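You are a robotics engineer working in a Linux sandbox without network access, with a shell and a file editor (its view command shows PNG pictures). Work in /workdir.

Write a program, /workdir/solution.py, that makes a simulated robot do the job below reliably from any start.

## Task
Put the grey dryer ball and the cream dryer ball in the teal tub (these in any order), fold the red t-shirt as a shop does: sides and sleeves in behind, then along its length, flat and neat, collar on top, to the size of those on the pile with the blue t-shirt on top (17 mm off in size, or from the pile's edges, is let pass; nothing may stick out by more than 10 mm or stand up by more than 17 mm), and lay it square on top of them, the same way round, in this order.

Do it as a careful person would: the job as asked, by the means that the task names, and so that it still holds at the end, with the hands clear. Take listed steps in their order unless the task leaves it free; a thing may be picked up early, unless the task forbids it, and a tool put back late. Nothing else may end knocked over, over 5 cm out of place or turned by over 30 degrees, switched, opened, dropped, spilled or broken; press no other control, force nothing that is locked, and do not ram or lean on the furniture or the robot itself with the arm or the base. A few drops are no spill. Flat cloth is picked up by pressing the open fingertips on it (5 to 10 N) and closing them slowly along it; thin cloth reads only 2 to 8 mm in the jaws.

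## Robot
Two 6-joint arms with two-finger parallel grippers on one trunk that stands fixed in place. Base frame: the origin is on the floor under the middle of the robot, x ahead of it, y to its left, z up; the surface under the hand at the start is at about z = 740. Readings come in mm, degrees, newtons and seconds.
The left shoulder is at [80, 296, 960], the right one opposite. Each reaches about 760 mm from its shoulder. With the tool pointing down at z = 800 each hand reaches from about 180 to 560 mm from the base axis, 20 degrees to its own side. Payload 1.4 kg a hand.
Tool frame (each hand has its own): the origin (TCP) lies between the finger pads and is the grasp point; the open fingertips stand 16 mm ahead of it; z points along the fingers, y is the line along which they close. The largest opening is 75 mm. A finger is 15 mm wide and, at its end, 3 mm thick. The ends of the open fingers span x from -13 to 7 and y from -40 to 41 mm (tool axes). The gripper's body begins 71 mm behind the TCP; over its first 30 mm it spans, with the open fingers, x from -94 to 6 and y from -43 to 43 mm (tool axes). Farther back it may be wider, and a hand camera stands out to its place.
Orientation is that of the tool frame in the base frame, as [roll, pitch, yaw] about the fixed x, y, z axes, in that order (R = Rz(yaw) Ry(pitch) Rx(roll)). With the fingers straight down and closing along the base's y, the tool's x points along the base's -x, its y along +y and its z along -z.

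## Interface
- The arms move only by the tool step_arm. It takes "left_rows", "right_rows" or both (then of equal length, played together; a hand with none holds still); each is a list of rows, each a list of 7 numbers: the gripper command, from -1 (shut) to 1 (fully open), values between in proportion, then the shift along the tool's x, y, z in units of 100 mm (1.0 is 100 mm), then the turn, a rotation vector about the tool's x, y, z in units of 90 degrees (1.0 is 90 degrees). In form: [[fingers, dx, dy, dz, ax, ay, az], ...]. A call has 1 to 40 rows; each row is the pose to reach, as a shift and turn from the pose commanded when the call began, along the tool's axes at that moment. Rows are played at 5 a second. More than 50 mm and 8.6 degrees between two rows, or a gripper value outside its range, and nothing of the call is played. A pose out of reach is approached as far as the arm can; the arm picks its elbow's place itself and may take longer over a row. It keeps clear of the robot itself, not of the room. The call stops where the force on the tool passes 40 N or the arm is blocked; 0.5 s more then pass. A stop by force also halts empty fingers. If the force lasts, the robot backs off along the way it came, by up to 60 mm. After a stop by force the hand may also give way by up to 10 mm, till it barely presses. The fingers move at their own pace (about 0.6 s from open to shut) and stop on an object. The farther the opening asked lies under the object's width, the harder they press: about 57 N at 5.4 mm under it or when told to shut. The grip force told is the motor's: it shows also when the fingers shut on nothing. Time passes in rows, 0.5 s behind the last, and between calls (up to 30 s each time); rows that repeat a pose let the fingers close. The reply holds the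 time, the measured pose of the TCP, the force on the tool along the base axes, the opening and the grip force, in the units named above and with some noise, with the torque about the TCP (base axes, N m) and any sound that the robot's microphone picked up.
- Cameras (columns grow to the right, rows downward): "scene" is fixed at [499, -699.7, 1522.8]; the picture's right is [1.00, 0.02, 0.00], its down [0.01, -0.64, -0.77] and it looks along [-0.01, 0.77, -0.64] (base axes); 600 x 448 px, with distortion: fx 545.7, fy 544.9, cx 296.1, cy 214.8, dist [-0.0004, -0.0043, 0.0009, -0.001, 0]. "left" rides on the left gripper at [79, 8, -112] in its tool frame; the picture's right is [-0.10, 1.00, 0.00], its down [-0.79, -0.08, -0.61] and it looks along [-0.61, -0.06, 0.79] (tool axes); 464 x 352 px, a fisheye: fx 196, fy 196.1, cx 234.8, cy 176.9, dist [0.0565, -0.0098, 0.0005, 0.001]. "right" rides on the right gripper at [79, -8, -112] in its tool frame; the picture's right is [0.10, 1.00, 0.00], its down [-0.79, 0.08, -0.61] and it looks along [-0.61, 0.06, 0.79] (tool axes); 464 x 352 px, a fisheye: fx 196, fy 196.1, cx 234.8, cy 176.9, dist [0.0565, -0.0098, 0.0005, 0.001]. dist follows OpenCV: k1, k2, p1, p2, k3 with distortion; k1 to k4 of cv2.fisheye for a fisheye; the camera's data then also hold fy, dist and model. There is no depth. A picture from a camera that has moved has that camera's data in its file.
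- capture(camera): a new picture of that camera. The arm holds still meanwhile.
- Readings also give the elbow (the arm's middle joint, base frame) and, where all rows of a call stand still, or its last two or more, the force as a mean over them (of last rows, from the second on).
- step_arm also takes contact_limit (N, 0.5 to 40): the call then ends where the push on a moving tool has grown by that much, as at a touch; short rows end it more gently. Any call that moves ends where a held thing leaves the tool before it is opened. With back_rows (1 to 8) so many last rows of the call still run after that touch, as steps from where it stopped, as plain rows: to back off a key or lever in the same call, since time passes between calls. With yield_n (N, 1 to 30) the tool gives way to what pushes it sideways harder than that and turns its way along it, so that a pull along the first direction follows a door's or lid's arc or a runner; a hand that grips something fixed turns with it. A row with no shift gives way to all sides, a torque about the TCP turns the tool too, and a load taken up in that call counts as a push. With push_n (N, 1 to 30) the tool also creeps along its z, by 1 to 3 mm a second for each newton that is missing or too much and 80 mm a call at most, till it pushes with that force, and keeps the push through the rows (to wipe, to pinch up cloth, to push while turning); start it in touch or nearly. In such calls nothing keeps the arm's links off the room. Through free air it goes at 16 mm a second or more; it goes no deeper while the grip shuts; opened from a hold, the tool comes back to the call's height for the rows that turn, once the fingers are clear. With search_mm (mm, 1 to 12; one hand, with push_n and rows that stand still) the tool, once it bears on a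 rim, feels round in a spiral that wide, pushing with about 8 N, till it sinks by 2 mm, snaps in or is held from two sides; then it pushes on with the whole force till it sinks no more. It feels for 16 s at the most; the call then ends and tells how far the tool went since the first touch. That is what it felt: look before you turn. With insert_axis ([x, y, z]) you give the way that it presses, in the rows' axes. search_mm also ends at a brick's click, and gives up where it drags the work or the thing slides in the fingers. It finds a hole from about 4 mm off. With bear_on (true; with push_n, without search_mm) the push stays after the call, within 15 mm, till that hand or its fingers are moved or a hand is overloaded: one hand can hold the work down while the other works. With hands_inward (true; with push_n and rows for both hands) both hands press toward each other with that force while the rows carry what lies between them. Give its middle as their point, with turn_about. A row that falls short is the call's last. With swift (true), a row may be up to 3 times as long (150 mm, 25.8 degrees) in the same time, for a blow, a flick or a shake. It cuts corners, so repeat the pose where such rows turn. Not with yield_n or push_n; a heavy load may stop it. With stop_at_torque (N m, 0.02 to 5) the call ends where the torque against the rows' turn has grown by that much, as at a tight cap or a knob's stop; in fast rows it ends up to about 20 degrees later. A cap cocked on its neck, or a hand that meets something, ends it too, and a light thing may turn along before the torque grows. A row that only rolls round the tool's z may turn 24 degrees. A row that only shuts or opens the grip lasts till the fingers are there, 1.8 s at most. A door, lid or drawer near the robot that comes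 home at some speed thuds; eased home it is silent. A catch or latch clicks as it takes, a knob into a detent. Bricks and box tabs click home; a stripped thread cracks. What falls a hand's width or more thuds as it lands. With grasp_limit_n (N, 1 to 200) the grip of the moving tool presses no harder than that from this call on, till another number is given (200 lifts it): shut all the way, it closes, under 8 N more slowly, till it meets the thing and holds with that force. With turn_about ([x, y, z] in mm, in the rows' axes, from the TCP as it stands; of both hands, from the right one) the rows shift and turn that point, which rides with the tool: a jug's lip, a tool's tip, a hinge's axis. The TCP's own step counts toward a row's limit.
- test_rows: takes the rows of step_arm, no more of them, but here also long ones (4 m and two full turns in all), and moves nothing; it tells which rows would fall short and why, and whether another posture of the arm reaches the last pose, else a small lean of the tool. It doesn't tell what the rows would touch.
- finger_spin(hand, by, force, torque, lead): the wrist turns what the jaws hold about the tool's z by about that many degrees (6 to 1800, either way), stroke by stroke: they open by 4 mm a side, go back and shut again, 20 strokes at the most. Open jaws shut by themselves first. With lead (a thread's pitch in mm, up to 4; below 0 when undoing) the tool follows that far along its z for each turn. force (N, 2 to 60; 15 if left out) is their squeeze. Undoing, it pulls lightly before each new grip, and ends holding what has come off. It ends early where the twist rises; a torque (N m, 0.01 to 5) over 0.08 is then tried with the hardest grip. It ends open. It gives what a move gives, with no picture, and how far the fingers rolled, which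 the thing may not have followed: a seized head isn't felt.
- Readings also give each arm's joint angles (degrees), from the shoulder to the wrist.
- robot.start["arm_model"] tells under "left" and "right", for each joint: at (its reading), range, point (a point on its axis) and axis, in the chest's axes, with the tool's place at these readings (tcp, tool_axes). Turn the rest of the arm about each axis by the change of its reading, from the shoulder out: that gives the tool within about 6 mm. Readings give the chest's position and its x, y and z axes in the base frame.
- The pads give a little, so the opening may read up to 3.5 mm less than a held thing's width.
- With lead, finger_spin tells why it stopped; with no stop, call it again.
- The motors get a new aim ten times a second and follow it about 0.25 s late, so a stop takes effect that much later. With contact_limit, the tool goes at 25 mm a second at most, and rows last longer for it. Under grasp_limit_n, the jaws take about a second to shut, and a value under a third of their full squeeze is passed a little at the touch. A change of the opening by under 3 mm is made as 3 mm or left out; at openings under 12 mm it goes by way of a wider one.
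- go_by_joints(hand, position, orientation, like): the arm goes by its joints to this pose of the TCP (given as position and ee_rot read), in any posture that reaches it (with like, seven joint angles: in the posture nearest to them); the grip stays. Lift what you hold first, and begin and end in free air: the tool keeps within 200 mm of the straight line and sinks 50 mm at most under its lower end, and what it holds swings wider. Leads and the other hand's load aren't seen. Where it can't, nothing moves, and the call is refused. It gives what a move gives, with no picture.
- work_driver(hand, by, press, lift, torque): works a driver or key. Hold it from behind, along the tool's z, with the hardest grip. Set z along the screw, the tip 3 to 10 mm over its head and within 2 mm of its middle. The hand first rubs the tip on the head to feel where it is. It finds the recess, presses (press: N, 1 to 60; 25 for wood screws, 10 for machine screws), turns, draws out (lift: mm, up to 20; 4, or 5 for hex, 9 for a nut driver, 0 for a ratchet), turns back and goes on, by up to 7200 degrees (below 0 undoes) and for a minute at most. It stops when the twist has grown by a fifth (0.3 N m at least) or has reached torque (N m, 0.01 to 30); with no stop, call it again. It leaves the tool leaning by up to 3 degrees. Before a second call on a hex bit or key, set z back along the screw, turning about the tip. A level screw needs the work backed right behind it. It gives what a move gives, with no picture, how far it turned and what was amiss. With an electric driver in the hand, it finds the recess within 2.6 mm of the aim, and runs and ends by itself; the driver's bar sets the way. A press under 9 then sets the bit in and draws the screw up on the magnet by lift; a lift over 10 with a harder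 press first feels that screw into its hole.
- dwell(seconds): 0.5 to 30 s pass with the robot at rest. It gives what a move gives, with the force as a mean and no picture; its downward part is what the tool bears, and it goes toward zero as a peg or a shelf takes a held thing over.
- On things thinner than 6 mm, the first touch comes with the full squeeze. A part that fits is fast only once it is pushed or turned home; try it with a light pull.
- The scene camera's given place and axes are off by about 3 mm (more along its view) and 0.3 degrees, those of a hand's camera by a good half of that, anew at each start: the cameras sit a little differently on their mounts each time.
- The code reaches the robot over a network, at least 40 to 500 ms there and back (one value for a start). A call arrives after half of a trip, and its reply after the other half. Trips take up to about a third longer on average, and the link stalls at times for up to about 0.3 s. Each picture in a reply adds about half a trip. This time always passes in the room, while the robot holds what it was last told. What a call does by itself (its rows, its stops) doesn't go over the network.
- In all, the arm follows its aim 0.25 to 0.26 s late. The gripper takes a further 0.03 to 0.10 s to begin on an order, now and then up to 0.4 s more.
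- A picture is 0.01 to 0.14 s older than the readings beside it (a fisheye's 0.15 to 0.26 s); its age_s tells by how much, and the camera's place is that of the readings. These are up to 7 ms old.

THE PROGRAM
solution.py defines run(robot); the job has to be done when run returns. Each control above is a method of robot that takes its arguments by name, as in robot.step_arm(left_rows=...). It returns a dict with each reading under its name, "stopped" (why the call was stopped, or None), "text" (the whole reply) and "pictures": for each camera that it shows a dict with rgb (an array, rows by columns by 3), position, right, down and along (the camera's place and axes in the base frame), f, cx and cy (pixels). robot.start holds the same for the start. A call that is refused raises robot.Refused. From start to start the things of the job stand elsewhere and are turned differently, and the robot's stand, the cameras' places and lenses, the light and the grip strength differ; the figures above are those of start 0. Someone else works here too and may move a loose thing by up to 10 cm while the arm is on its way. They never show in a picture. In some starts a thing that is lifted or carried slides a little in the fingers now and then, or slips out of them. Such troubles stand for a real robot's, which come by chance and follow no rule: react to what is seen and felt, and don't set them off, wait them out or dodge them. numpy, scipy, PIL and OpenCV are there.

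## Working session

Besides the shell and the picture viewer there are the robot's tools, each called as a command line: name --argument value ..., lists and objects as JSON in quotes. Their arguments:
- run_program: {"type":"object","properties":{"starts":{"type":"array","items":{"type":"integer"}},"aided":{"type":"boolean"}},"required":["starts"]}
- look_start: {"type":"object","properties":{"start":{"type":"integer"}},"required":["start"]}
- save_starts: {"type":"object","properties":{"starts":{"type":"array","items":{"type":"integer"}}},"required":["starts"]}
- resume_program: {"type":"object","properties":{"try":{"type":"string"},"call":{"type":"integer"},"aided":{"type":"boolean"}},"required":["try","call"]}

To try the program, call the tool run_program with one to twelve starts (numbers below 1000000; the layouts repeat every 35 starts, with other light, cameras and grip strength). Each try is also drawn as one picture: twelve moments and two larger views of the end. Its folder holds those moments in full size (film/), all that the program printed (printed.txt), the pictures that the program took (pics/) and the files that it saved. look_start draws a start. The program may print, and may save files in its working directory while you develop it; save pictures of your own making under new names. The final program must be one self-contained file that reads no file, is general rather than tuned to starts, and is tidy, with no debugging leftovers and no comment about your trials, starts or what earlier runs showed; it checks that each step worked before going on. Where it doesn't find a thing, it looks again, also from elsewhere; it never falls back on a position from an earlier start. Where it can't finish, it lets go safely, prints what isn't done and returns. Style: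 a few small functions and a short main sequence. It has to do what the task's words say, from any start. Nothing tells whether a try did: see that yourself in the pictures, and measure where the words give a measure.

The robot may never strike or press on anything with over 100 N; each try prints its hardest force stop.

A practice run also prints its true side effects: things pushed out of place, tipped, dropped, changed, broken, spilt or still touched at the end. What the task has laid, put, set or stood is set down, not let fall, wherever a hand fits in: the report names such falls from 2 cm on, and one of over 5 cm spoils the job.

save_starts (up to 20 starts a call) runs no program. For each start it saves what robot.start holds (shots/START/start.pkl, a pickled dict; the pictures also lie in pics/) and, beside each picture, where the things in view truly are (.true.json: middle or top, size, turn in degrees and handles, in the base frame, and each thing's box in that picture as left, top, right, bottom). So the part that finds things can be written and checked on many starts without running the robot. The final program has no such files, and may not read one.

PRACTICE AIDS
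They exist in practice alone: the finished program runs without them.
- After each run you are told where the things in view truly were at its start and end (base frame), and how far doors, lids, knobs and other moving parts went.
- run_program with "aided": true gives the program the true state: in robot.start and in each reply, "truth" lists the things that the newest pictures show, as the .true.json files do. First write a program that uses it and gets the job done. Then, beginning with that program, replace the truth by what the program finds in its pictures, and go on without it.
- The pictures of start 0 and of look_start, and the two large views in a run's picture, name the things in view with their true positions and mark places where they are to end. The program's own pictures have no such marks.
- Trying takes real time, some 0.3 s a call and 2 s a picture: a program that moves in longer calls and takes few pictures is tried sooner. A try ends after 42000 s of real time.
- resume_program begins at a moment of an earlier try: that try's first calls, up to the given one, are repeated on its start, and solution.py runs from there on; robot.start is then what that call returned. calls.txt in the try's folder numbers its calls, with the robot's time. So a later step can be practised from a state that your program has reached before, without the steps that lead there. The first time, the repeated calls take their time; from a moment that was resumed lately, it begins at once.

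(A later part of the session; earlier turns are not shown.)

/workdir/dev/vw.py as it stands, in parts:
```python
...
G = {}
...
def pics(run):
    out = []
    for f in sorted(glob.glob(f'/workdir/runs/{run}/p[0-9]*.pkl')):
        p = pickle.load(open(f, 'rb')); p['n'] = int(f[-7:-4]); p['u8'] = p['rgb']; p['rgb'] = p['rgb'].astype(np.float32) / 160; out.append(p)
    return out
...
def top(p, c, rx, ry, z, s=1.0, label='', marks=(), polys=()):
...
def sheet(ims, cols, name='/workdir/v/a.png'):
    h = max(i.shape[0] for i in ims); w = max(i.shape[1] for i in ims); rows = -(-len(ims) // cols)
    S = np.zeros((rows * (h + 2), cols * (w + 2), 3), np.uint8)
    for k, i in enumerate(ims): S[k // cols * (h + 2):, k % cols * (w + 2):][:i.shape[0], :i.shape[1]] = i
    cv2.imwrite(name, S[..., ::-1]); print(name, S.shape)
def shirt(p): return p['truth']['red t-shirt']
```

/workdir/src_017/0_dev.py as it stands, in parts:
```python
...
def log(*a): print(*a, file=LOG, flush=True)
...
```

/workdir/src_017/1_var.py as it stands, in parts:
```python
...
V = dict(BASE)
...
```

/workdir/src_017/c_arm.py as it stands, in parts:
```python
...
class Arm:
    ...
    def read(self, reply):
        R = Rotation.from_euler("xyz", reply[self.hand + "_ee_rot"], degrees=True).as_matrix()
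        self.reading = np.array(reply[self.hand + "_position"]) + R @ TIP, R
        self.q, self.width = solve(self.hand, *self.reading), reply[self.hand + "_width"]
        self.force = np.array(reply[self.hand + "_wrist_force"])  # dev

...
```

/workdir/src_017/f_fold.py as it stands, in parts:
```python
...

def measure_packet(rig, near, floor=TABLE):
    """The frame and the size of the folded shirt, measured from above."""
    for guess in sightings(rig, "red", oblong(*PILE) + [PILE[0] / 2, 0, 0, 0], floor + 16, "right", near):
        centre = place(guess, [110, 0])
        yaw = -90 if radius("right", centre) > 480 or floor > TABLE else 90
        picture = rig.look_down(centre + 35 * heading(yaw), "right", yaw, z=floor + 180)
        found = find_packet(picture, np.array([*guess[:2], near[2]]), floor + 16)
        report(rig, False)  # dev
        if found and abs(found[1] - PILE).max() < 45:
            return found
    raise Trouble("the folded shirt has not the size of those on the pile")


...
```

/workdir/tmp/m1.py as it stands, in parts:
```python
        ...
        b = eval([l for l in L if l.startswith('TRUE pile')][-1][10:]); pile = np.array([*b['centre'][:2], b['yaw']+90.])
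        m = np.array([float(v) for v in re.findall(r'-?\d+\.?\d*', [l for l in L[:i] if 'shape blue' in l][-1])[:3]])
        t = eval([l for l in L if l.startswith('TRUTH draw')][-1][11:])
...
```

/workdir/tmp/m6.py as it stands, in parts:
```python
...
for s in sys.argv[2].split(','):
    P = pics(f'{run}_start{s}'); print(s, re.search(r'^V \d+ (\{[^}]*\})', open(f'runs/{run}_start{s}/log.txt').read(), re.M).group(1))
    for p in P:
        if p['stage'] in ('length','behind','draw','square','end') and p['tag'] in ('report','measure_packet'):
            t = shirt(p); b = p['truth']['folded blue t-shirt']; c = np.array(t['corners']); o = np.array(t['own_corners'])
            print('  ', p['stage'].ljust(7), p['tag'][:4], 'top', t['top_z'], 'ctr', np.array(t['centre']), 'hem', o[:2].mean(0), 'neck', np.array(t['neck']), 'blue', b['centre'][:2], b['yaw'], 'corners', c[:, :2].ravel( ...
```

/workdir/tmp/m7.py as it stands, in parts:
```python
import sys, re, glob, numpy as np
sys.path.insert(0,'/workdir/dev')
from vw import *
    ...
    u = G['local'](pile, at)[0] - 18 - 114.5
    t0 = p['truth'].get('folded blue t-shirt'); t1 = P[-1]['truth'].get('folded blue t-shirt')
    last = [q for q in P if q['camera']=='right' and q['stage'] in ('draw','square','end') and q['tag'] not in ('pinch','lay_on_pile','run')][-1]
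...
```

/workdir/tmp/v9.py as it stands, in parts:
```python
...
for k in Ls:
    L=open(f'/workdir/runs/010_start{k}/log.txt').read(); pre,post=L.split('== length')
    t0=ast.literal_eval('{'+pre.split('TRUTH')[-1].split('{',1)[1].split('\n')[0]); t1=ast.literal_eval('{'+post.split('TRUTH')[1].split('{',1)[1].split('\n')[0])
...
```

```bash
cd /workdir && cat > tmp/m8.py <<'E'
import sys, re, ast, numpy as np
sys.path.insert(0,'/workdir/dev')
from vw import *
np.set_printoptions(precision=0, suppress=True, linewidth=220)
run = sys.argv[1]
for s in sys.argv[2].split(','):
    P = pics(f'{run}_start{s}'); txt=open(f'runs/{run}_start{s}/log.txt').read(); print(s, re.search(r'^V \d+ (\{[^}]*\})', txt, re.M).group(1))
    d = txt[txt.index('== draw'):]; print('   ', [l.strip()[:90] for l in d.split('\n') if l.startswith(('  held','  local'))])
    last=[p for p in P if p['stage']=='behind' and p['tag']=='measure_packet'][-1]
    for p in [last]+[p for p in P if p['stage']=='draw']:
        t = shirt(p); b = p['truth']['folded blue t-shirt']; F=np.array([*b['centre'][:2], b['yaw']+90])
        L=lambda x: G['local'](F, np.array(x)); c=L(t['corners']); c=c[np.argsort(c[:,0])]; o=np.array(t['own_corners'])
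        print('  ', p['n'], p['camera'][0], p['tag'][:6], 'top', t['top_z'], 'ctr', L(t['centre']), 'hem', L(o[:2].mean(0)), 'neck', L(t['neck']), t['neck'][2], 'front', c[:2].mean(0), 'tail', c[2:].mean(0), 'blue', b['centre'][0])
E
python tmp/m8.py 017 247,248,249,250,253,254,257,258,260,261,266,271
```

```text
247 {'drop': 25, 'watch': True, 'lift': 53}
    ['local right [0.7 2.4 0. ] 230 tilt [0. 0. 0.] True', "held {'right': array([27.5,  1.8])}"]
   55 r measur top 780.0 ctr [259.  11.] hem [307.  14.] neck [389.  11.] 742.0 front [155.   5.] tail [378.  14.] blue 286.0
   56 r pinch top 780.0 ctr [259.  11.] hem [307.  14.] neck [389.  11.] 742.0 front [155.   5.] tail [378.  14.] blue 286.0
   57 l draw_o top 862.0 ctr [213.   1.] hem [250.  -2.] neck [333. -14.] 742.0 front [130.  10.] tail [322. -10.] blue 286.0
   58 l draw_o top 863.0 ctr [185.  -1.] hem [222.  -4.] neck [304. -19.] 742.0 front [105.  10.] tail [294. -15.] blue 286.0
   59 l draw_o top 863.0 ctr [144.  -3.] hem [180.  -6.] neck [264. -25.] 742.0 front [62.  9.] tail [254. -20.] blue 286.0
   60 l draw_o top 860.0 ctr [84. -4.] hem [128.  -4.] neck [194. -24.] 742.0 front [-4.  4.] tail [186. -20.] blue 286.0
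   61 l draw_o top 855.0 ctr [35. -4.] hem [86. -5.] neck [131. -23.] 742.0 front [-54.   2.] tail [138. -16.] blue 286.0
   62 r measur top 822.0 ctr [ 3. -5.] hem [53. -4.] neck [123. -24.] 765.0 front [-99.   4.] tail [118. -18.] blue 286.0
248 {'drop': 25, 'lift': 75, 'press_yaw': -90, 'spot': 120}
    ['local right [0.4 3.1 0. ] 244 tilt [0. 0. 0.] True', "held {'right': array([26.4,  2.5])}"]
   51 r measur top 777.0 ctr [265.  11.] hem [314.  16.] neck [397.  12.] 742.0 front [159.   9.] tail [386.  18.] blue 385.0
   52 r pinch top 777.0 ctr [265.  11.] hem [314.  16.] neck [397.  12.] 742.0 front [159.   9.] tail [386.  18.] blue 385.0
   53 l draw_o top 884.0 ctr [203.  -1.] hem [230.  -1.] neck [318. -23.] 742.0 front [134.   7.] tail [307. -16.] blue 385.0
   54 l draw_o top 877.0 ctr [179.  -0.] hem [208.  -2.] neck [297. -25.] 742.0 front [109.   8.] tail [285. -18.] blue 385.0
   55 l draw_o top 881.0 ctr [121.  -4.] hem [151.  -4.] neck [237. -33.] 742.0 front [37. 10.] tail [226. -26.] blue 385.0
   56 l draw_o top 882.0 ctr [87. -5.] hem [127.  -4.] neck [195. -32.] 742.0 front [-5.  8.] tail [186. -27.] blue 385.0
   57 l draw_o top 873.0 ctr [43. -3.] hem [90. -3.] neck [150. -29.] 747.0 front [-53.   6.] tail [147. -20.] blue 385.0
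   58 r measur top 820.0 ctr [-9. -7.] hem [41. -6.] neck [119. -33.] 778.0 front [-114.    6.] tail [109. -22.] blue 385.0
249 {'drop': 25, 'cap': 95, 'lift': 100}
    ['local right [-0.3 -2.1  0. ] 256 tilt [0. 0. 0.] True', "held {'right': array([29.7,  3. ])}"]
   54 r measur top 774.0 ctr [269.  13.] hem [319.   5.] neck [396.  17.] 742.0 front [165.  12.] tail [382.  18.] blue 279.0
   55 r pinch top 774.0 ctr [269.  13.] hem [319.   5.] neck [396.  17.] 742.0 front [165.  12.] tail [382.  18.] blue 279.0
   56 l draw_o top 903.0 ctr [198.   1.] hem [213.  -9.] neck [302.  -5.] 742.0 front [131.   3.] tail [289.  -3.] blue 279.0
   57 l draw_o top 905.0 ctr [175.   3.] hem [187.  -6.] neck [279.  -6.] 742.0 front [110.   4.] tail [265.  -3.] blue 279.0
   58 l draw_o top 904.0 ctr [119.   2.] hem [139.  -3.] neck [225.  -7.] 742.0 front [48.  5.] tail [212.  -5.] blue 279.0
   59 l draw_o top 891.0 ctr [89.  2.] hem [126.  -2.] neck [196.  -4.] 742.0 front [5. 3.] tail [186.  -3.] blue 279.0
   60 l draw_o top 879.0 ctr [39.  3.] hem [85.  1.] neck [137.   0.] 743.0 front [-49.   3.] tail [136.   2.] blue 279.0
   61 r measur top 817.0 ctr [1. 4.] hem [52.  2.] neck [125.   2.] 768.0 front [-107.    4.] tail [116.   4.] blue 279.0
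250 {'drop': 45, 'watch': True, 'lift': 75, 'hitch': 9}
    ['local right [-0.7  2.7  0. ] 230 tilt [0. 0. 0.] True', "held {'right': array([27.4,  6.5])}"]
   56 r measur top 777.0 ctr [254.  11.] hem [301.   5.] neck [381.  14.] 742.0 front [150.   9.] tail [375.  16.] blue 287.0
   57 r pinch top 777.0 ctr [254.  11.] hem [301.   5.] neck [381.  14.] 742.0 front [150.   9.] tail [375.  16.] blue 287.0
   58 l draw_o top 877.0 ctr [192.  11.] hem [219.   5.] neck [307.  14.] 742.0 front [120.   6.] tail [300.  14.] blue 287.0
   59 l draw_o top 878.0 ctr [164.  10.] hem [189.   5.] neck [278.  13.] 742.0 front [95.  6.] tail [270.  14.] blue 287.0
   60 l draw_o top 878.0 ctr [114.  10.] hem [142.   9.] neck [228.  20.] 742.0 front [37.  1.] tail [221.  19.] blue 287.0
   61 l draw_o top 868.0 ctr [79. 11.] hem [123.  12.] neck [189.  24.] 742.0 front [-4. -0.] tail [183.  22.] blue 287.0
   62 l draw_o top 860.0 ctr [33. 10.] hem [80. 12.] neck [129.  25.] 746.0 front [-51.  -1.] tail [136.  24.] blue 287.0
   63 r measur top 817.0 ctr [ 1. 10.] hem [51. 11.] neck [121.  28.] 772.0 front [-103.   -5.] tail [117.  26.] blue 287.0
253 {'drop': 45, 'lift': 100, 'hitch': 9, 'press_yaw': -90, 'spot': 120}
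    ['local right [-4.4 -0.1  0. ] 224 tilt [0. 0. 0.] True', "held {'right': array([28.4,  7.8])}"]
   52 r measur top 774.0 ctr [258.   8.] hem [313.  18.] neck [387.  10.] 742.0 front [155.   6.] tail [379.   9.] blue 279.0
   53 r pinch top 774.0 ctr [258.   8.] hem [313.  18.] neck [387.  10.] 742.0 front [155.   6.] tail [379.   9.] blue 279.0
   54 l draw_o top 913.0 ctr [183.   9.] hem [204.  22.] neck [285.  14.] 742.0 front [132.  11.] tail [277.  13.] blue 279.0
   55 l draw_o top 912.0 ctr [158.  10.] hem [177.  24.] neck [259.  16.] 742.0 front [109.  15.] tail [251.  15.] blue 279.0
   56 l draw_o top 911.0 ctr [121.  11.] hem [146.  26.] neck [225.  20.] 742.0 front [70. 10.] tail [217.  19.] blue 279.0
   57 l draw_o top 891.0 ctr [72. 10.] hem [123.  26.] neck [178.  20.] 742.0 front [-5.  2.] tail [173.  18.] blue 279.0
   58 l draw_o top 879.0 ctr [21. 11.] hem [75. 28.] neck [123.  25.] 752.0 front [-56.   1.] tail [130.  23.] blue 279.0
   59 r measur top 819.0 ctr [ 9. 13.] hem [68. 29.] neck [122.  25.] 759.0 front [-93.   1.] tail [125.  22.] blue 279.0
254 {'drop': 45, 'cap': 95, 'lift': 53, 'hitch': 9}
    ['local right [-0.4  3.5  0. ] 262 tilt [0. 0. 0.] True', "held {'right': array([28.1,  6.8])}"]
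   50 r measur top 779.0 ctr [265.  11.] hem [341.  21.] neck [379.  13.] 742.0 front [165.   7.] tail [371.   4.] blue 338.0
   51 r pinch top 779.0 ctr [265.  11.] hem [341.  21.] neck [379.  13.] 742.0 front [165.   7.] tail [371.   4.] blue 338.0
   52 l draw_o top 855.0 ctr [220.   6.] hem [286.   8.] neck [325.  -4.] 742.0 front [136.  13.] tail [315. -11.] blue 338.0
   53 l draw_o top 854.0 ctr [187.   6.] hem [252.   7.] neck [291.  -5.] 742.0 front [106.  13.] tail [280. -13.] blue 338.0
   54 l draw_o top 854.0 ctr [144.   3.] hem [209.   6.] neck [250.  -5.] 742.0 front [58.  9.] tail [240. -14.] blue 338.0
   55 l draw_o top 857.0 ctr [101.   3.] hem [161.   5.] neck [201.  -9.] 742.0 front [11.  8.] tail [194. -17.] blue 338.0
   56 l draw_o top 852.0 ctr [65.  3.] hem [134.   6.] neck [150.  -7.] 742.0 front [-28.   8.] tail [157. -15.] blue 328.0
   57 r measur top 822.0 ctr [5. 1.] hem [85.  6.] neck [118.  -8.] 778.0 front [-95.   5.] tail [108. -15.] blue 327.0
257 {'drop': 45, 'sum': 380, 'lift': 100, 'pat_u': 35}
    ['local right [-0.6  2.8  0. ] 240 tilt [0. 0. 0.] True', "held {'right': array([29.5,  1.6])}"]
   51 r measur top 777.0 ctr [267.   8.] hem [315.  14.] neck [396.   7.] 742.0 front [167.  11.] tail [386.   9.] blue 381.0
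   52 r pinch top 777.0 ctr [267.   8.] hem [315.  14.] neck [396.   7.] 742.0 front [167.  11.] tail [386.   9.] blue 381.0
   53 l draw_o top 917.0 ctr [201.  -8.] hem [218. -11.] neck [299. -32.] 742.0 front [137.   6.] tail [282. -30.] blue 381.0
   54 l draw_o top 901.0 ctr [175.  -7.] hem [199. -12.] neck [285. -31.] 742.0 front [105.   8.] tail [267. -29.] blue 381.0
   55 l draw_o top 910.0 ctr [133.  -9.] hem [155. -12.] neck [237. -36.] 742.0 front [63. 12.] tail [219. -34.] blue 381.0
   56 l draw_o top 901.0 ctr [80. -8.] hem [122.  -9.] neck [184. -32.] 742.0 front [-5.  9.] tail [168. -30.] blue 381.0
   57 l draw_o top 890.0 ctr [30. -6.] hem [72. -7.] neck [120. -22.] 744.0 front [-58.   5.] tail [131. -24.] blue 381.0
   58 r measur top 822.0 ctr [-7. -8.] hem [39. -8.] neck [120. -25.] 779.0 front [-109.    7.] tail [106. -24.] blue 380.0
258 {'drop': 70, 'sum': 380, 'lift': 75, 'pat_u': 35}
    ['local right [-0.1  2.6  0. ] 244 tilt [0. 0. 0.] True', "held {'right': array([28.1,  1. ])}"]
   58 r measur top 776.0 ctr [257.  11.] hem [321.  12.] neck [376.   2.] 742.0 front [159.  10.] tail [370.   6.] blue 293.0
   59 r pinch top 776.0 ctr [257.  11.] hem [321.  12.] neck [376.   2.] 742.0 front [159.  10.] tail [370.   6.] blue 293.0
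   60 r draw_o top 886.0 ctr [199.  -1.] hem [239.  -6.] neck [299. -27.] 742.0 front [128.   2.] tail [293. -19.] blue 293.0
   61 r draw_o top 887.0 ctr [168.   0.] hem [205.  -5.] neck [267. -26.] 742.0 front [101.   6.] tail [260. -19.] blue 293.0
   62 r draw_o top 885.0 ctr [126.  -2.] hem [167.  -6.] neck [230. -25.] 742.0 front [55.  2.] tail [223. -18.] blue 293.0
   63 r draw_o top 882.0 ctr [94. -1.] hem [143.  -3.] neck [195. -25.] 742.0 front [14.  3.] tail [189. -17.] blue 293.0
   64 r draw_o top 871.0 ctr [28. -1.] hem [91.  1.] neck [125. -22.] 758.0 front [-56.   1.] tail [129. -12.] blue 293.0
   65 r measur top 819.0 ctr [-4. -1.] hem [63.  2.] neck [116. -19.] 783.0 front [-105.    3.] tail [107. -11.] blue 293.0
260 {'drop': 25, 'sum': 380, 'watch': True, 'lift': 100, 'hitch': 9, 'press_yaw': -90, 'spot': 120}
    ['local right [0.  0.6 0. ] 264 tilt [0. 0. 0.] True', "held {'right': array([28.5,  7.6])}"]
   55 r measur top 770.0 ctr [274.  13.] hem [309.  21.] neck [413.  12.] 742.0 front [163.   6.] tail [400.  22.] blue 390.0
   56 r pinch top 770.0 ctr [274.  13.] hem [309.  21.] neck [413.  12.] 742.0 front [163.   6.] tail [400.  22.] blue 390.0
   57 r draw_o top 898.0 ctr [203.   9.] hem [202.  23.] neck [323.  -7.] 742.0 front [134.  15.] tail [312.   2.] blue 390.0
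   58 r draw_o top 903.0 ctr [175.   8.] hem [176.  22.] neck [292. -11.] 742.0 front [110.  14.] tail [281.  -2.] blue 390.0
   59 r draw_o top 900.0 ctr [133.   3.] hem [141.  17.] neck [247. -17.] 742.0 front [63.  7.] tail [237.  -7.] blue 390.0
   60 r draw_o top 896.0 ctr [102.   2.] hem [126.  17.] neck [217. -19.] 742.0 front [20.  6.] tail [208.  -9.] blue 390.0
   61 r draw_o top 886.0 ctr [58.  2.] hem [92. 17.] neck [172. -17.] 742.0 front [-31.   3.] tail [165.  -7.] blue 390.0
   62 r measur top 812.0 ctr [-3.  0.] hem [35. 16.] neck [122. -19.] 763.0 front [-117.    0.] tail [122.  -8.] blue 390.0
261 {'drop': 45, 'sum': 380, 'cap': 95, 'lift': 75, 'hitch': 9, 'pat_u': 35}
    ['local right [0.1 1.9 0. ] 254 tilt [0. 0. 0.] True', "held {'right': array([27.9,  7.4])}"]
   50 r measur top 772.0 ctr [255.   8.] hem [319.   7.] neck [378.   1.] 742.0 front [151.   6.] tail [372.  10.] blue 289.0
   51 r pinch top 772.0 ctr [255.   8.] hem [319.   7.] neck [378.   1.] 742.0 front [151.   6.] tail [372.  10.] blue 289.0
   52 l draw_o top 881.0 ctr [196.   3.] hem [238.  -2.] neck [304. -15.] 742.0 front [129.   6.] tail [296.  -5.] blue 289.0
   53 l draw_o top 881.0 ctr [165.   2.] hem [205.  -3.] neck [272. -14.] 742.0 front [103.   6.] tail [264.  -6.] blue 289.0
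   54 l draw_o top 882.0 ctr [127.   3.] hem [169.  -1.] neck [237. -13.] 742.0 front [56.  6.] tail [228.  -4.] blue 289.0
   55 l draw_o top 874.0 ctr [78.  5.] hem [129.   6.] neck [183.  -6.] 742.0 front [-6.  3.] tail [176.   4.] blue 288.0
   56 l draw_o top 865.0 ctr [30.  7.] hem [91. 10.] neck [128.  -2.] 752.0 front [-54.   4.] tail [131.   8.] blue 288.0
   57 r measur top 816.0 ctr [-3.  7.] hem [62. 11.] neck [120.  -1.] 775.0 front [-107.    1.] tail [113.   9.] blue 288.0
266 {'drop': 25, 'sum': 400, 'lift': 53, 'hitch': 9}
    ['local right [-0.8  2.3  0. ] 218 tilt [0. 0. 0.] True', "held {'right': array([30.1,  9.3])}"]
   50 r measur top 773.0 ctr [261.   6.] hem [323.  18.] neck [384.  -2.] 742.0 front [163.   2.] tail [374.   7.] blue 327.0
   51 r pinch top 773.0 ctr [261.   6.] hem [323.  18.] neck [384.  -2.] 742.0 front [163.   2.] tail [374.   7.] blue 327.0
   52 r draw_o top 863.0 ctr [215.   1.] hem [265.   8.] neck [328. -17.] 742.0 front [136.   1.] tail [317.  -8.] blue 327.0
   53 r draw_o top 854.0 ctr [185.   4.] hem [236.  10.] neck [299. -16.] 742.0 front [106.   4.] tail [288.  -8.] blue 327.0
   54 r draw_o top 855.0 ctr [141.   2.] hem [193.   9.] neck [257. -17.] 742.0 front [59.  1.] tail [245.  -9.] blue 327.0
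   55 r draw_o top 857.0 ctr [101.   2.] hem [150.  11.] neck [211. -16.] 742.0 front [15.  1.] tail [202.  -8.] blue 323.0
   56 r draw_o top 849.0 ctr [39.  2.] hem [104.  10.] neck [132. -18.] 752.0 front [-51.   2.] tail [141.  -5.] blue 318.0
   57 r measur top 815.0 ctr [7. 2.] hem [73. 11.] neck [122. -16.] 768.0 front [-95.   1.] tail [116.  -4.] blue 318.0
271 {'drop': 45, 'bite': 26, 'lift': 75, 'press_yaw': -90, 'spot': 120}
    ['local right [1.5 1.  0. ] 232 tilt [0. 0. 0.] True', "held {'right': array([28.3,  0.5])}"]
   51 r measur top 774.0 ctr [261.   4.] hem [322.  -3.] neck [387.   8.] 742.0 front [158.   4.] tail [382.   6.] blue 336.0
   52 r pinch top 774.0 ctr [261.   4.] hem [322.  -3.] neck [387.   8.] 742.0 front [158.   4.] tail [382.   6.] blue 336.0
   53 r draw_o top 877.0 ctr [200.   2.] hem [239. -10.] neck [311.  -4.] 742.0 front [127.   4.] tail [305.  -6.] blue 336.0
   54 r draw_o top 876.0 ctr [152.   2.] hem [190. -10.] neck [263.  -3.] 742.0 front [80.  4.] tail [256.  -5.] blue 336.0
   55 r draw_o top 875.0 ctr [123.   2.] hem [164.  -8.] neck [237.  -2.] 742.0 front [44.  6.] tail [232.  -3.] blue 336.0
   56 r draw_o top 872.0 ctr [91.  2.] hem [135.  -7.] neck [198.  -4.] 742.0 front [2. 6.] tail [197.  -4.] blue 336.0
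   57 r draw_o top 863.0 ctr [28.  2.] hem [88. -5.] neck [123.  -3.] 748.0 front [-66.   4.] tail [137.  -4.] blue 336.0
   58 r measur top 815.0 ctr [-3.  2.] hem [58. -4.] neck [120.  -2.] 775.0 front [-108.    2.] tail [116.  -2.] blue 336.0
```

```bash
cd /workdir && python - <<'E'
import sys; sys.path.insert(0,'/workdir/dev')
from vw import *
ims=[]
for s,ns in (('258',(59,60,62,64)),('260',(56,57,59,61)),('271',(52,53,55,57))):
    P={p['n']:p for p in pics(f'017_start{s}')}
    for n in ns:
        im=np.clip(P[n]['whole'].astype(float)*1.25,0,255).astype(np.uint8).copy(); cv2.putText(im,f'{s} {n}',(3,15),0,0.55,(255,255,0),2); ims.append(im)
sheet(ims,4)
ims=[]
for s,ns in (('248',(53,55,57)),('257',(53,55,57)),('250',(58,60,62))):
    P={p['n']:p for p in pics(f'017_start{s}')}
    for n in ns:
        im=np.clip(P[n]['whole'].astype(float)*1.25,0,255).astype(np.uint8)[20:250,60:420]; im=cv2.resize(im,None,fx=1.5,fy=1.5,interpolation=cv2.INTER_CUBIC); cv2.putText(im,f'{s} {n}',(3,15),0,0.55,(255,255,0),2); ims.append(im)
sheet(ims,3,'/workdir/v/b.png')
E
```

```text
/workdir/v/a.png (1062, 1864, 3)
/workdir/v/b.png (1041, 1626, 3)
```

View /workdir/v/a.png

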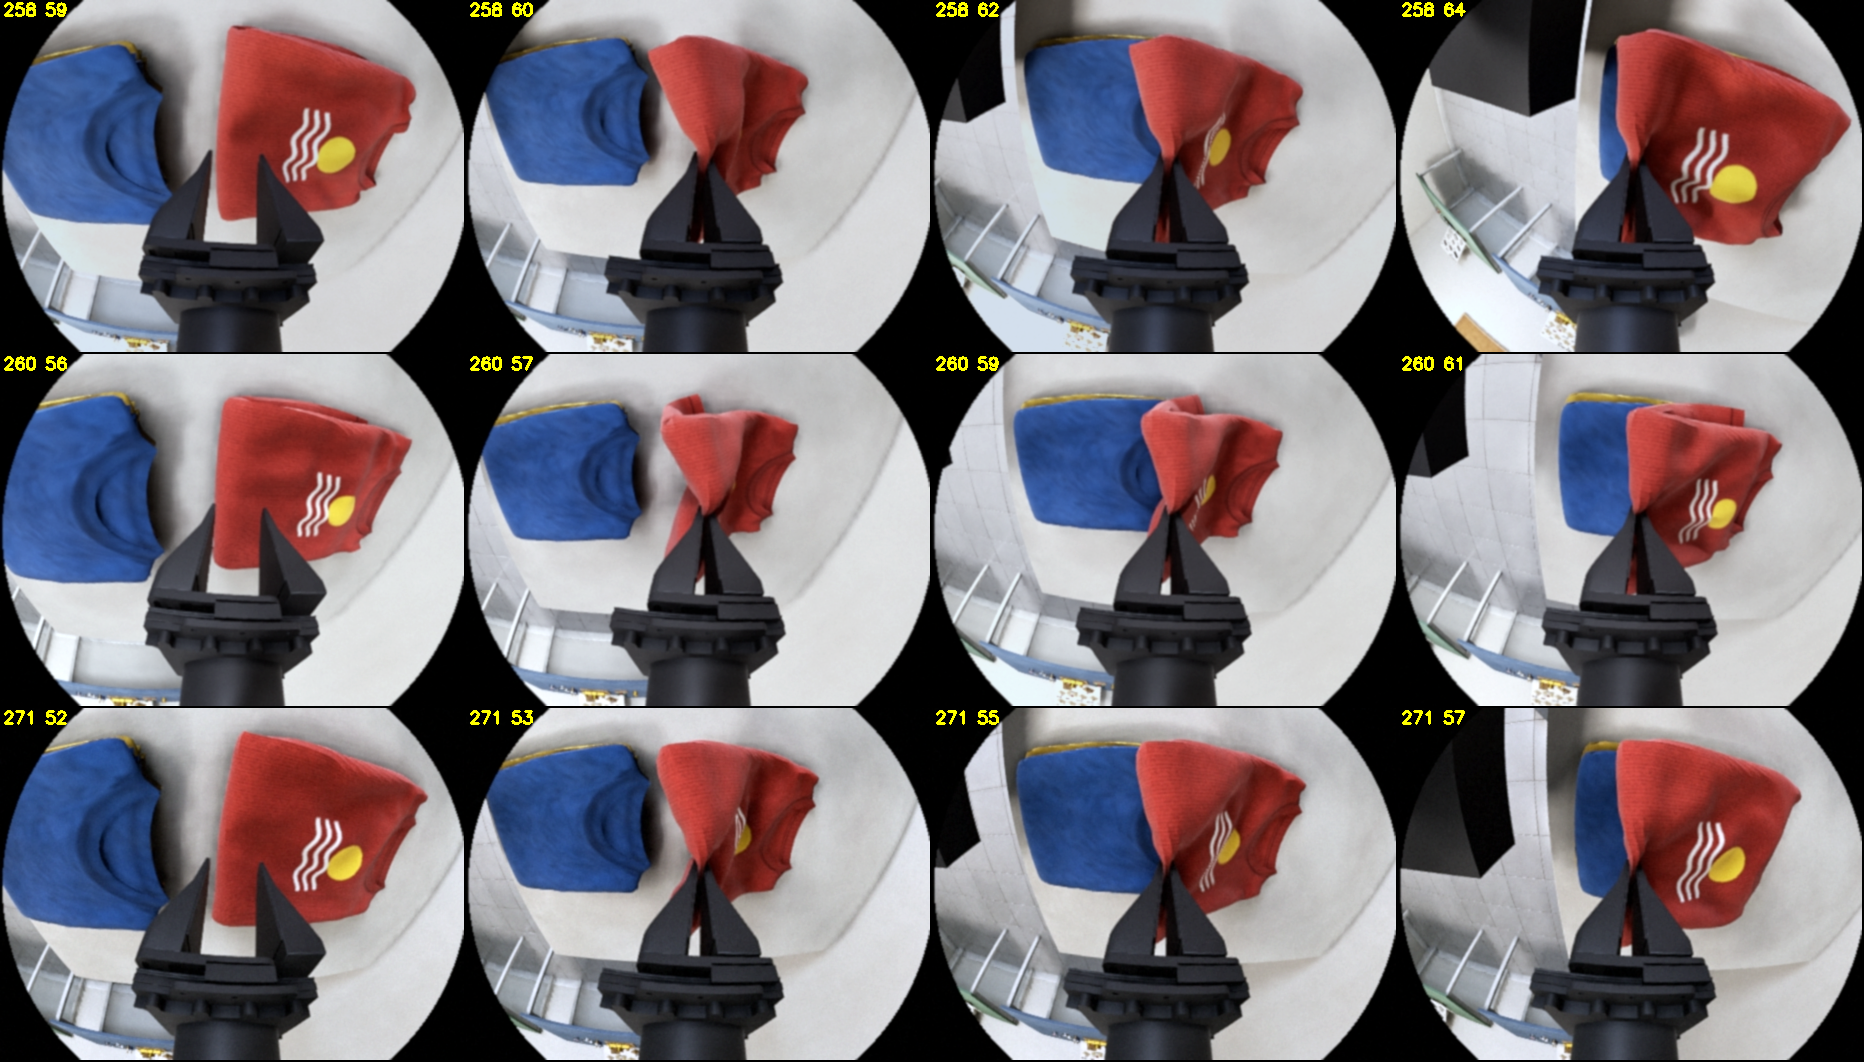

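View /workdir/v/b.png

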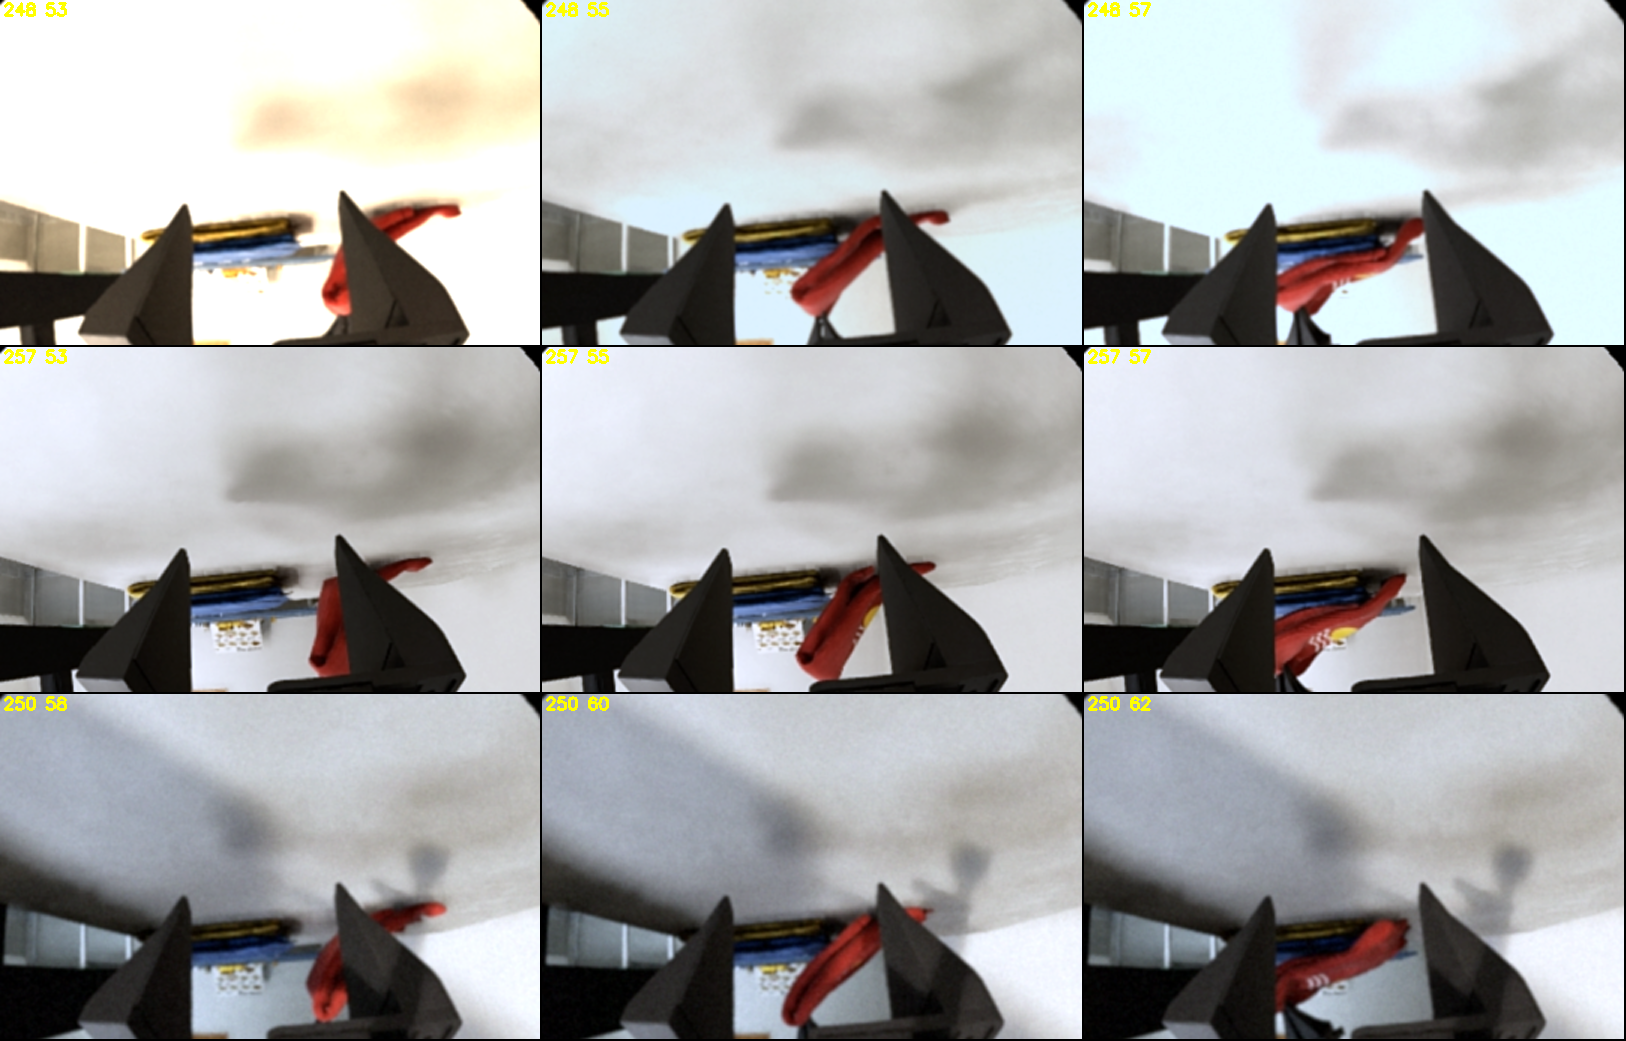

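```bash
cd /workdir && cat > tmp/t1.py <<'E'
import sys; sys.path.insert(0,'/workdir/dev')
from vw import *
ims=[]
for s in ('258','260','266','271'):
    P=[p for p in pics(f'017_start{s}') if p['stage']=='draw'][:6]
    for p in P:
        t=shirt(p); c=np.array(t['neck']); 
        e=G['border'](p,'red',c,140,745)
        ims.append(top(p,c-[30,0,0],100,150,745,1.0,f"{s} {p['n']}",marks=e[::4]))
sheet(ims,6)
E
python tmp/t1.py
```

```text
/workdir/v/a.png (808, 1812, 3)
```

View /workdir/v/a.png

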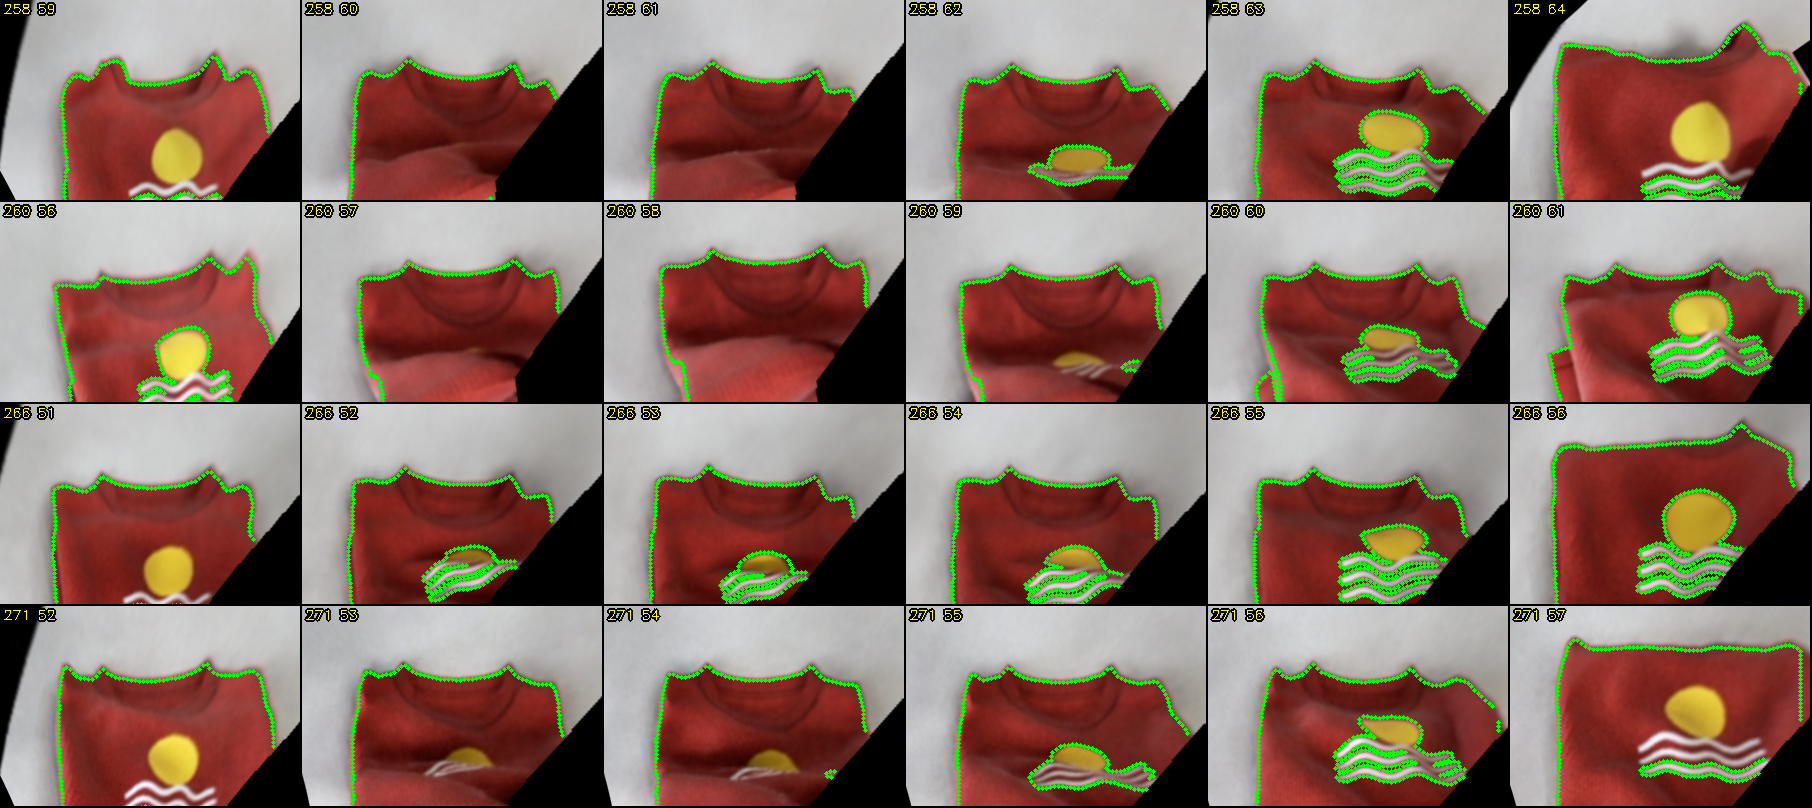

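```bash
cd /workdir && cat > tmp/t2.py <<'E'
import sys; sys.path.insert(0,'/workdir/dev')
from vw import *
np.set_printoptions(precision=1, suppress=True, linewidth=220)
def tail(p, goal):
    u, w, _, across = G['local_border'](goal, G['border'](p,'red',G['place'](goal,[370,0]),190,748)).T
    side = (across > 0.8) & (u > u.max() - 60) & (w > 30)
    return np.median(w[side]), side.sum(), u.max()
for s in ('258','260','266','271'):
    txt=open(f'runs/017_start{s}/log.txt').read()
    goal=np.array(re.search(r'goal \[([^\]]*)\]',txt).group(1).split(),float)
    print(s, re.findall(r'packet.*',txt)[1:3], re.findall(r'OFF.*',txt)[:2])
    P=[p for p in pics(f'017_start{s}') if p['stage']=='draw']
    for p in P:
        t=shirt(p); b=p['truth']['folded blue t-shirt']; F=np.array([*b['centre'][:2], b['yaw']+90])
        c=G['local'](F,np.array(t['corners'])); c=c[np.argsort(c[:,0])][2:]
        print('  ',p['n'], np.array(tail(p,goal)), 'true +y corner', c[c[:,1].argmax()], 'mid', c.mean(0))
E
python tmp/t2.py
```

```text
258 ['packet [433.8 -16.2   1.4] [213.7 189.7] tips [ -2.2 224.8 -98.2  96.8]', 'packet behind'] ['OFF [ 3.5  3.3 -0.5]', 'OFF [-3.  -3.  -2.7]']
   59 [ 98.1  42.  495.7] true +y corner [369.5  93.1] mid [369.9   5.8]
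   60 [ 77.4  47.  422.6] true +y corner [304.4  71.7] mid [293.  -18.6]
   61 [ 77.4  47.  388.4] true +y corner [273.3  71.5] mid [259.8 -19.2]
   62 [ 78.   45.  348.5] true +y corner [232.3  74. ] mid [223.3 -17.5]
   63 [ 80.6  48.  316.4] true +y corner [202.4  75.7] mid [189.3 -16.6]
   64 [ 88.3  53.  271.3] true +y corner [138.6  81.2] mid [129.4 -12.3]
   65 [ 91.7  59.  242.6] true +y corner [114.8  84.3] mid [106.9 -11.4]
260 ['packet [412.1  -5.1   1.4] [245.7 188.7] tips [ -2.4 256.2 -96.4  96.5]', 'packet behind'] ['OFF [10.3  0.   1.7]', 'OFF [ 2.5 -4.8 -3.9]']
   56 [ 99.6  49.  536. ] true +y corner [391.6 116.3] mid [399.9  21.7]
   57 [ 83.9  47.  456. ] true +y corner [313.6  96. ] mid [311.9   2.3]
   58 [ 80.3  48.  437.1] true +y corner [285.1  92.5] mid [281.4  -1.5]
   59 [ 80.7  48.  377.7] true +y corner [240.5  87.4] mid [236.8  -6.7]
   60 [ 80.1  52.  348.1] true +y corner [214.2  84.7] mid [208.   -8.7]
   61 [ 83.1  51.  302.4] true +y corner [170.2  86.5] mid [165.   -7.4]
   62 [ 88.9  20.  265.2] true +y corner [127.   86.3] mid [122.3  -7.7]
266 ['packet [411.   -2.8   1.8] [222.9 188.7] tips [ -1.8 234.8 -97.5  95.8]', 'packet behind'] ['OFF [ 5.2 -0.   0.5]', 'OFF [ 1.9  0.8 -1.5]']
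   51 [ 95.9  49.  494.8] true +y corner [372.9 103.5] mid [374.2   7.5]
   52 [ 85.3  47.  445.6] true +y corner [324.6  88.3] mid [316.9  -8. ]
   53 [ 85.2  48.  417.5] true +y corner [297.6  88.8] mid [287.9  -7.5]
   54 [ 84.6  47.  374.5] true +y corner [254.6  87.6] mid [245.4  -8.8]
   55 [ 87.1  48.  323.5] true +y corner [210.6  88.3] mid [201.9  -7.5]
   56 [ 91.2  40.  279.5] true +y corner [146.5  87.5] mid [141.4  -5.5]
   57 [100.6  57.  239.6] true +y corner [120.6  91.9] mid [115.9  -4. ]
271 ['packet [428.5   7.9   3.1] [226.8 194.6] tips [ -1.9 238.1 -99.2  98.7]', 'packet behind'] ['OFF [ 5.  -2.8  0.3]', 'OFF [ 1.9  3.3 -1.3]']
   52 [ 97.2  56.  507.9] true +y corner [378.  99.] mid [382.   6.]
   53 [ 89.1  50.  435. ] true +y corner [308.  88.] mid [305.   -5.5]
   54 [ 89.7  49.  386. ] true +y corner [258.  88.] mid [256.5  -5. ]
   55 [ 91.1  50.  358.1] true +y corner [232.  89.] mid [231.5  -3. ]
   56 [ 90.  52. 322.] true +y corner [200.  85.] mid [197.   -4.5]
   57 [ 98.1  55.  271.5] true +y corner [140.  88.] mid [137.  -4.]
   58 [106.4  48.  253.1] true +y corner [117.  93.] mid [115.5  -2. ]
```

```bash
cd /workdir && cat > tmp/m9.py <<'E'
import sys, re, ast, numpy as np
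sys.path.insert(0,'/workdir/dev')
from vw import *
np.set_printoptions(precision=0, suppress=True, linewidth=220)
run = sys.argv[1]
num=lambda s: np.array(re.findall(r'-?\d+\.?\d*',s),float)
for s in sys.argv[2].split(','):
    txt=open(f'runs/{run}_start{s}/log.txt').read(); V=ast.literal_eval(re.search(r'^V \d+ (?:\{[^}]*\}|None) (\{.*\})', txt, re.M).group(1))
    d=txt[txt.index('== length'):txt.index('== behind')]
    held=num(re.findall(r'held (.*)',d)[-1]).reshape(2,2); h=num(re.search(r'  hem (.*)',d).group(1)); hem,strip,back=h[:3],h[3:6],h[6]
    u=held[:,0].mean(); first=G['place'](strip,[u+back,0])[0]; end=G['place'](hem,[back+V['sum']-u,0])[0]
    if 'span' in V: end=first+V['span']-2*(416-u)
    P=pics(f'{run}_start{s}'); a=[p for p in P if p['stage']=='length' and p['tag']=='pinch'][0]; b=[p for p in P if p['stage']=='length' and p['tag']=='measure_packet'][0]
    H=lambda p: np.array(shirt(p)['own_corners'])[:2,0].mean(); pk=num(re.search(r'  packet (.*)',d).group(1))
    print(f"{s} sum {V['sum']} drop {V['drop']} cap {V['cap']} u {held[:,0]} back {back:3.0f} first {first:.0f} end-first {end-first:.0f} | len0 {H(a)-shirt(a)['neck'][0]:.0f} hem0-hemfit {H(a)-hem[0]:.0f} hem0-back-first {H(a)-back-first:.0f} hem1-first {H(b)-first:.0f} neck-end {shirt(b)['neck'][0]-end:.0f} fold-first {pk[0]-first:.0f} fit {pk[3]:.0f} w {pk[4]:.0f} top {shirt(b)['top_z']:.0f} sum {shirt(b)['neck'][0]+H(b)-2*pk[0]:.0f}")
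E
python tmp/m9.py 017 247,248,249,250,253,254,257,258,260,261,266,271; grep -A12 "  hem" runs/017_start271/log.txt | cut -c1-170
```

```text
247 sum 390 drop 25 cap 110 u [408. 405.] back  54 first 223 end-first 412 | len0 414 hem0-hemfit -14 hem0-back-first 381 hem1-first 359 neck-end 28 fold-first 200 fit 232 w 188 top 780 sum 398
248 sum 390 drop 25 cap 110 u [408. 406.] back  79 first 216 end-first 411 | len0 407 hem0-hemfit -15 hem0-back-first 380 hem1-first 364 neck-end 37 fold-first 203 fit 236 w 186 top 777 sum 405
249 sum 390 drop 25 cap 95 u [397. 405.] back  70 first 215 end-first 395 | len0 407 hem0-hemfit -15 hem0-back-first 369 hem1-first 366 neck-end 47 fold-first 208 fit 230 w 183 top 773 sum 393
250 sum 390 drop 45 cap 110 u [407. 407.] back  67 first 199 end-first 423 | len0 398 hem0-hemfit -14 hem0-back-first 391 hem1-first 365 neck-end 24 fold-first 212 fit 230 w 188 top 778 sum 387
253 sum 390 drop 45 cap 110 u [406. 406.] back  57 first 205 end-first 418 | len0 410 hem0-hemfit -9 hem0-back-first 393 hem1-first 368 neck-end 23 fold-first 203 fit 231 w 185 top 774 sum 404
254 sum 390 drop 45 cap 95 u [406. 405.] back  63 first 219 end-first 402 | len0 409 hem0-hemfit -11 hem0-back-first 376 hem1-first 387 neck-end 22 fold-first 206 fit 213 w 188 top 779 sum 398
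257 sum 380 drop 45 cap 110 u [407. 407.] back  70 first 220 end-first 423 | len0 414 hem0-hemfit -11 hem0-back-first 386 hem1-first 368 neck-end 27 fold-first 211 fit 231 w 188 top 778 sum 397
258 sum 380 drop 70 cap 110 u [405. 407.] back  60 first 222 end-first 414 | len0 408 hem0-hemfit -14 hem0-back-first 374 hem1-first 380 neck-end 22 fold-first 212 fit 214 w 190 top 776 sum 391
260 sum 380 drop 25 cap 110 u [407. 404.] back  79 first 202 end-first 430 | len0 407 hem0-hemfit -10 hem0-back-first 394 hem1-first 361 neck-end 36 fold-first 210 fit 246 w 189 top 771 sum 407
261 sum 380 drop 45 cap 95 u [406. 406.] back  58 first 213 end-first 425 | len0 413 hem0-hemfit -10 hem0-back-first 389 hem1-first 388 neck-end 22 fold-first 215 fit 222 w 183 top 773 sum 405
266 sum 400 drop 25 cap 110 u [406. 405.] back  67 first 218 end-first 395 | len0 404 hem0-hemfit -14 hem0-back-first 376 hem1-first 363 neck-end 31 fold-first 193 fit 223 w 189 top 774 sum 404
271 sum 390 drop 45 cap 110 u [412. 411.] back  55 first 221 end-first 420 | len0 412 hem0-hemfit -13 hem0-back-first 385 hem1-first 373 neck-end 20 fold-first 207 fit 227 w 195 top 775 sum 398
  hem [674.4  18.8 180.8] strip [687.7  21.  181.4] back 54.64385502972101
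  slant left 40 38.0
  slant right 40 38.0
[397.1|2972] carry/play l at [637.5 103.2 770.3] err [-3.2  0.8  0.3] rot [ 0.   0.2 -0.4] F [-11.4   1.5   2.2] w 1.8
[397.1|2972] carry/play r at [639.7 -68.1 771.3] err [-2.8  0.5  1.3] rot [0.1 0.2 0.5] F [-9.1 -2.9  0.6] w 2.4
[398.9|3023] roll_over/play l at [642.7 103.8 828. ] err [ 2.1  1.4 -2. ] rot [-0.  -0.2 -0.4] F [11.2 -3.   0.1] w 45.7
[398.9|3023] roll_over/play r at [640.9 -70.9 826.5] err [-1.6 -2.3 -3.5] rot [-0.3  0.6  0.3] F [11.6  3.2  0.1] w 46.3
[402.7|3031] travel/play l at [268.6 446.8 962.7] err [-1.4 -3.2  2.7] rot [-0.3 -0.2 -0. ] F [3.3 1.7 1. ] w 45.7
[407.8|3043] travel/play r at [477.9 -49.1 914.1] err [-3.6 -1.  -7.2] rot [-0.2  1.1  0.1] F [ 0.4  0.3 -0.8] w 75.0
  pic 49 right measure_packet length
  packet [428.5   7.9   3.1] [226.8 194.6] tips [ -1.9 238.1 -99.2  98.7]
TRUTH length {'centre': [534.0, 11.0, 752.0], 'corners': [[431.0, -88.0, 753.0], [663.0, -75.0, 747.0], [648.0, 110.0, 756.0], [430.0, 99.0, 766.0]], 'top_z': 775.0, 'own
== behind [407.8|3045]
```

```bash
cd /workdir && cat > tmp/s7.py <<'E'
"""Large top views of the packet on the pile (first measurement after the draw or the last)."""
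import sys, numpy as np
sys.path.insert(0,'/workdir/dev')
from vw import *
run, starts, which = sys.argv[1], sys.argv[2].split(','), sys.argv[3]
ims=[]
for s in starts:
    P = pics(f'{run}_start{s}')
    c=[p for p in P if p['tag']=='measure_packet' and (which=='last' or p['stage']==which)]
    if not c: continue
    p=c[-1]; t=shirt(p); on=t['centre'][2]>775
    im=top(p,t['centre'],135,115,795 if on else 753,1.9,f"{s} {t['top_z']:.0f}").astype(float)
    im=(255*(im/255)**0.7).astype(np.uint8); ims.append(im)
sheet(ims,4)
E
python tmp/s7.py 017 247,248,249,250,253,254,257,258,260,261,266,271 behind
```

```text
/workdir/v/a.png (1545, 1756, 3)
```

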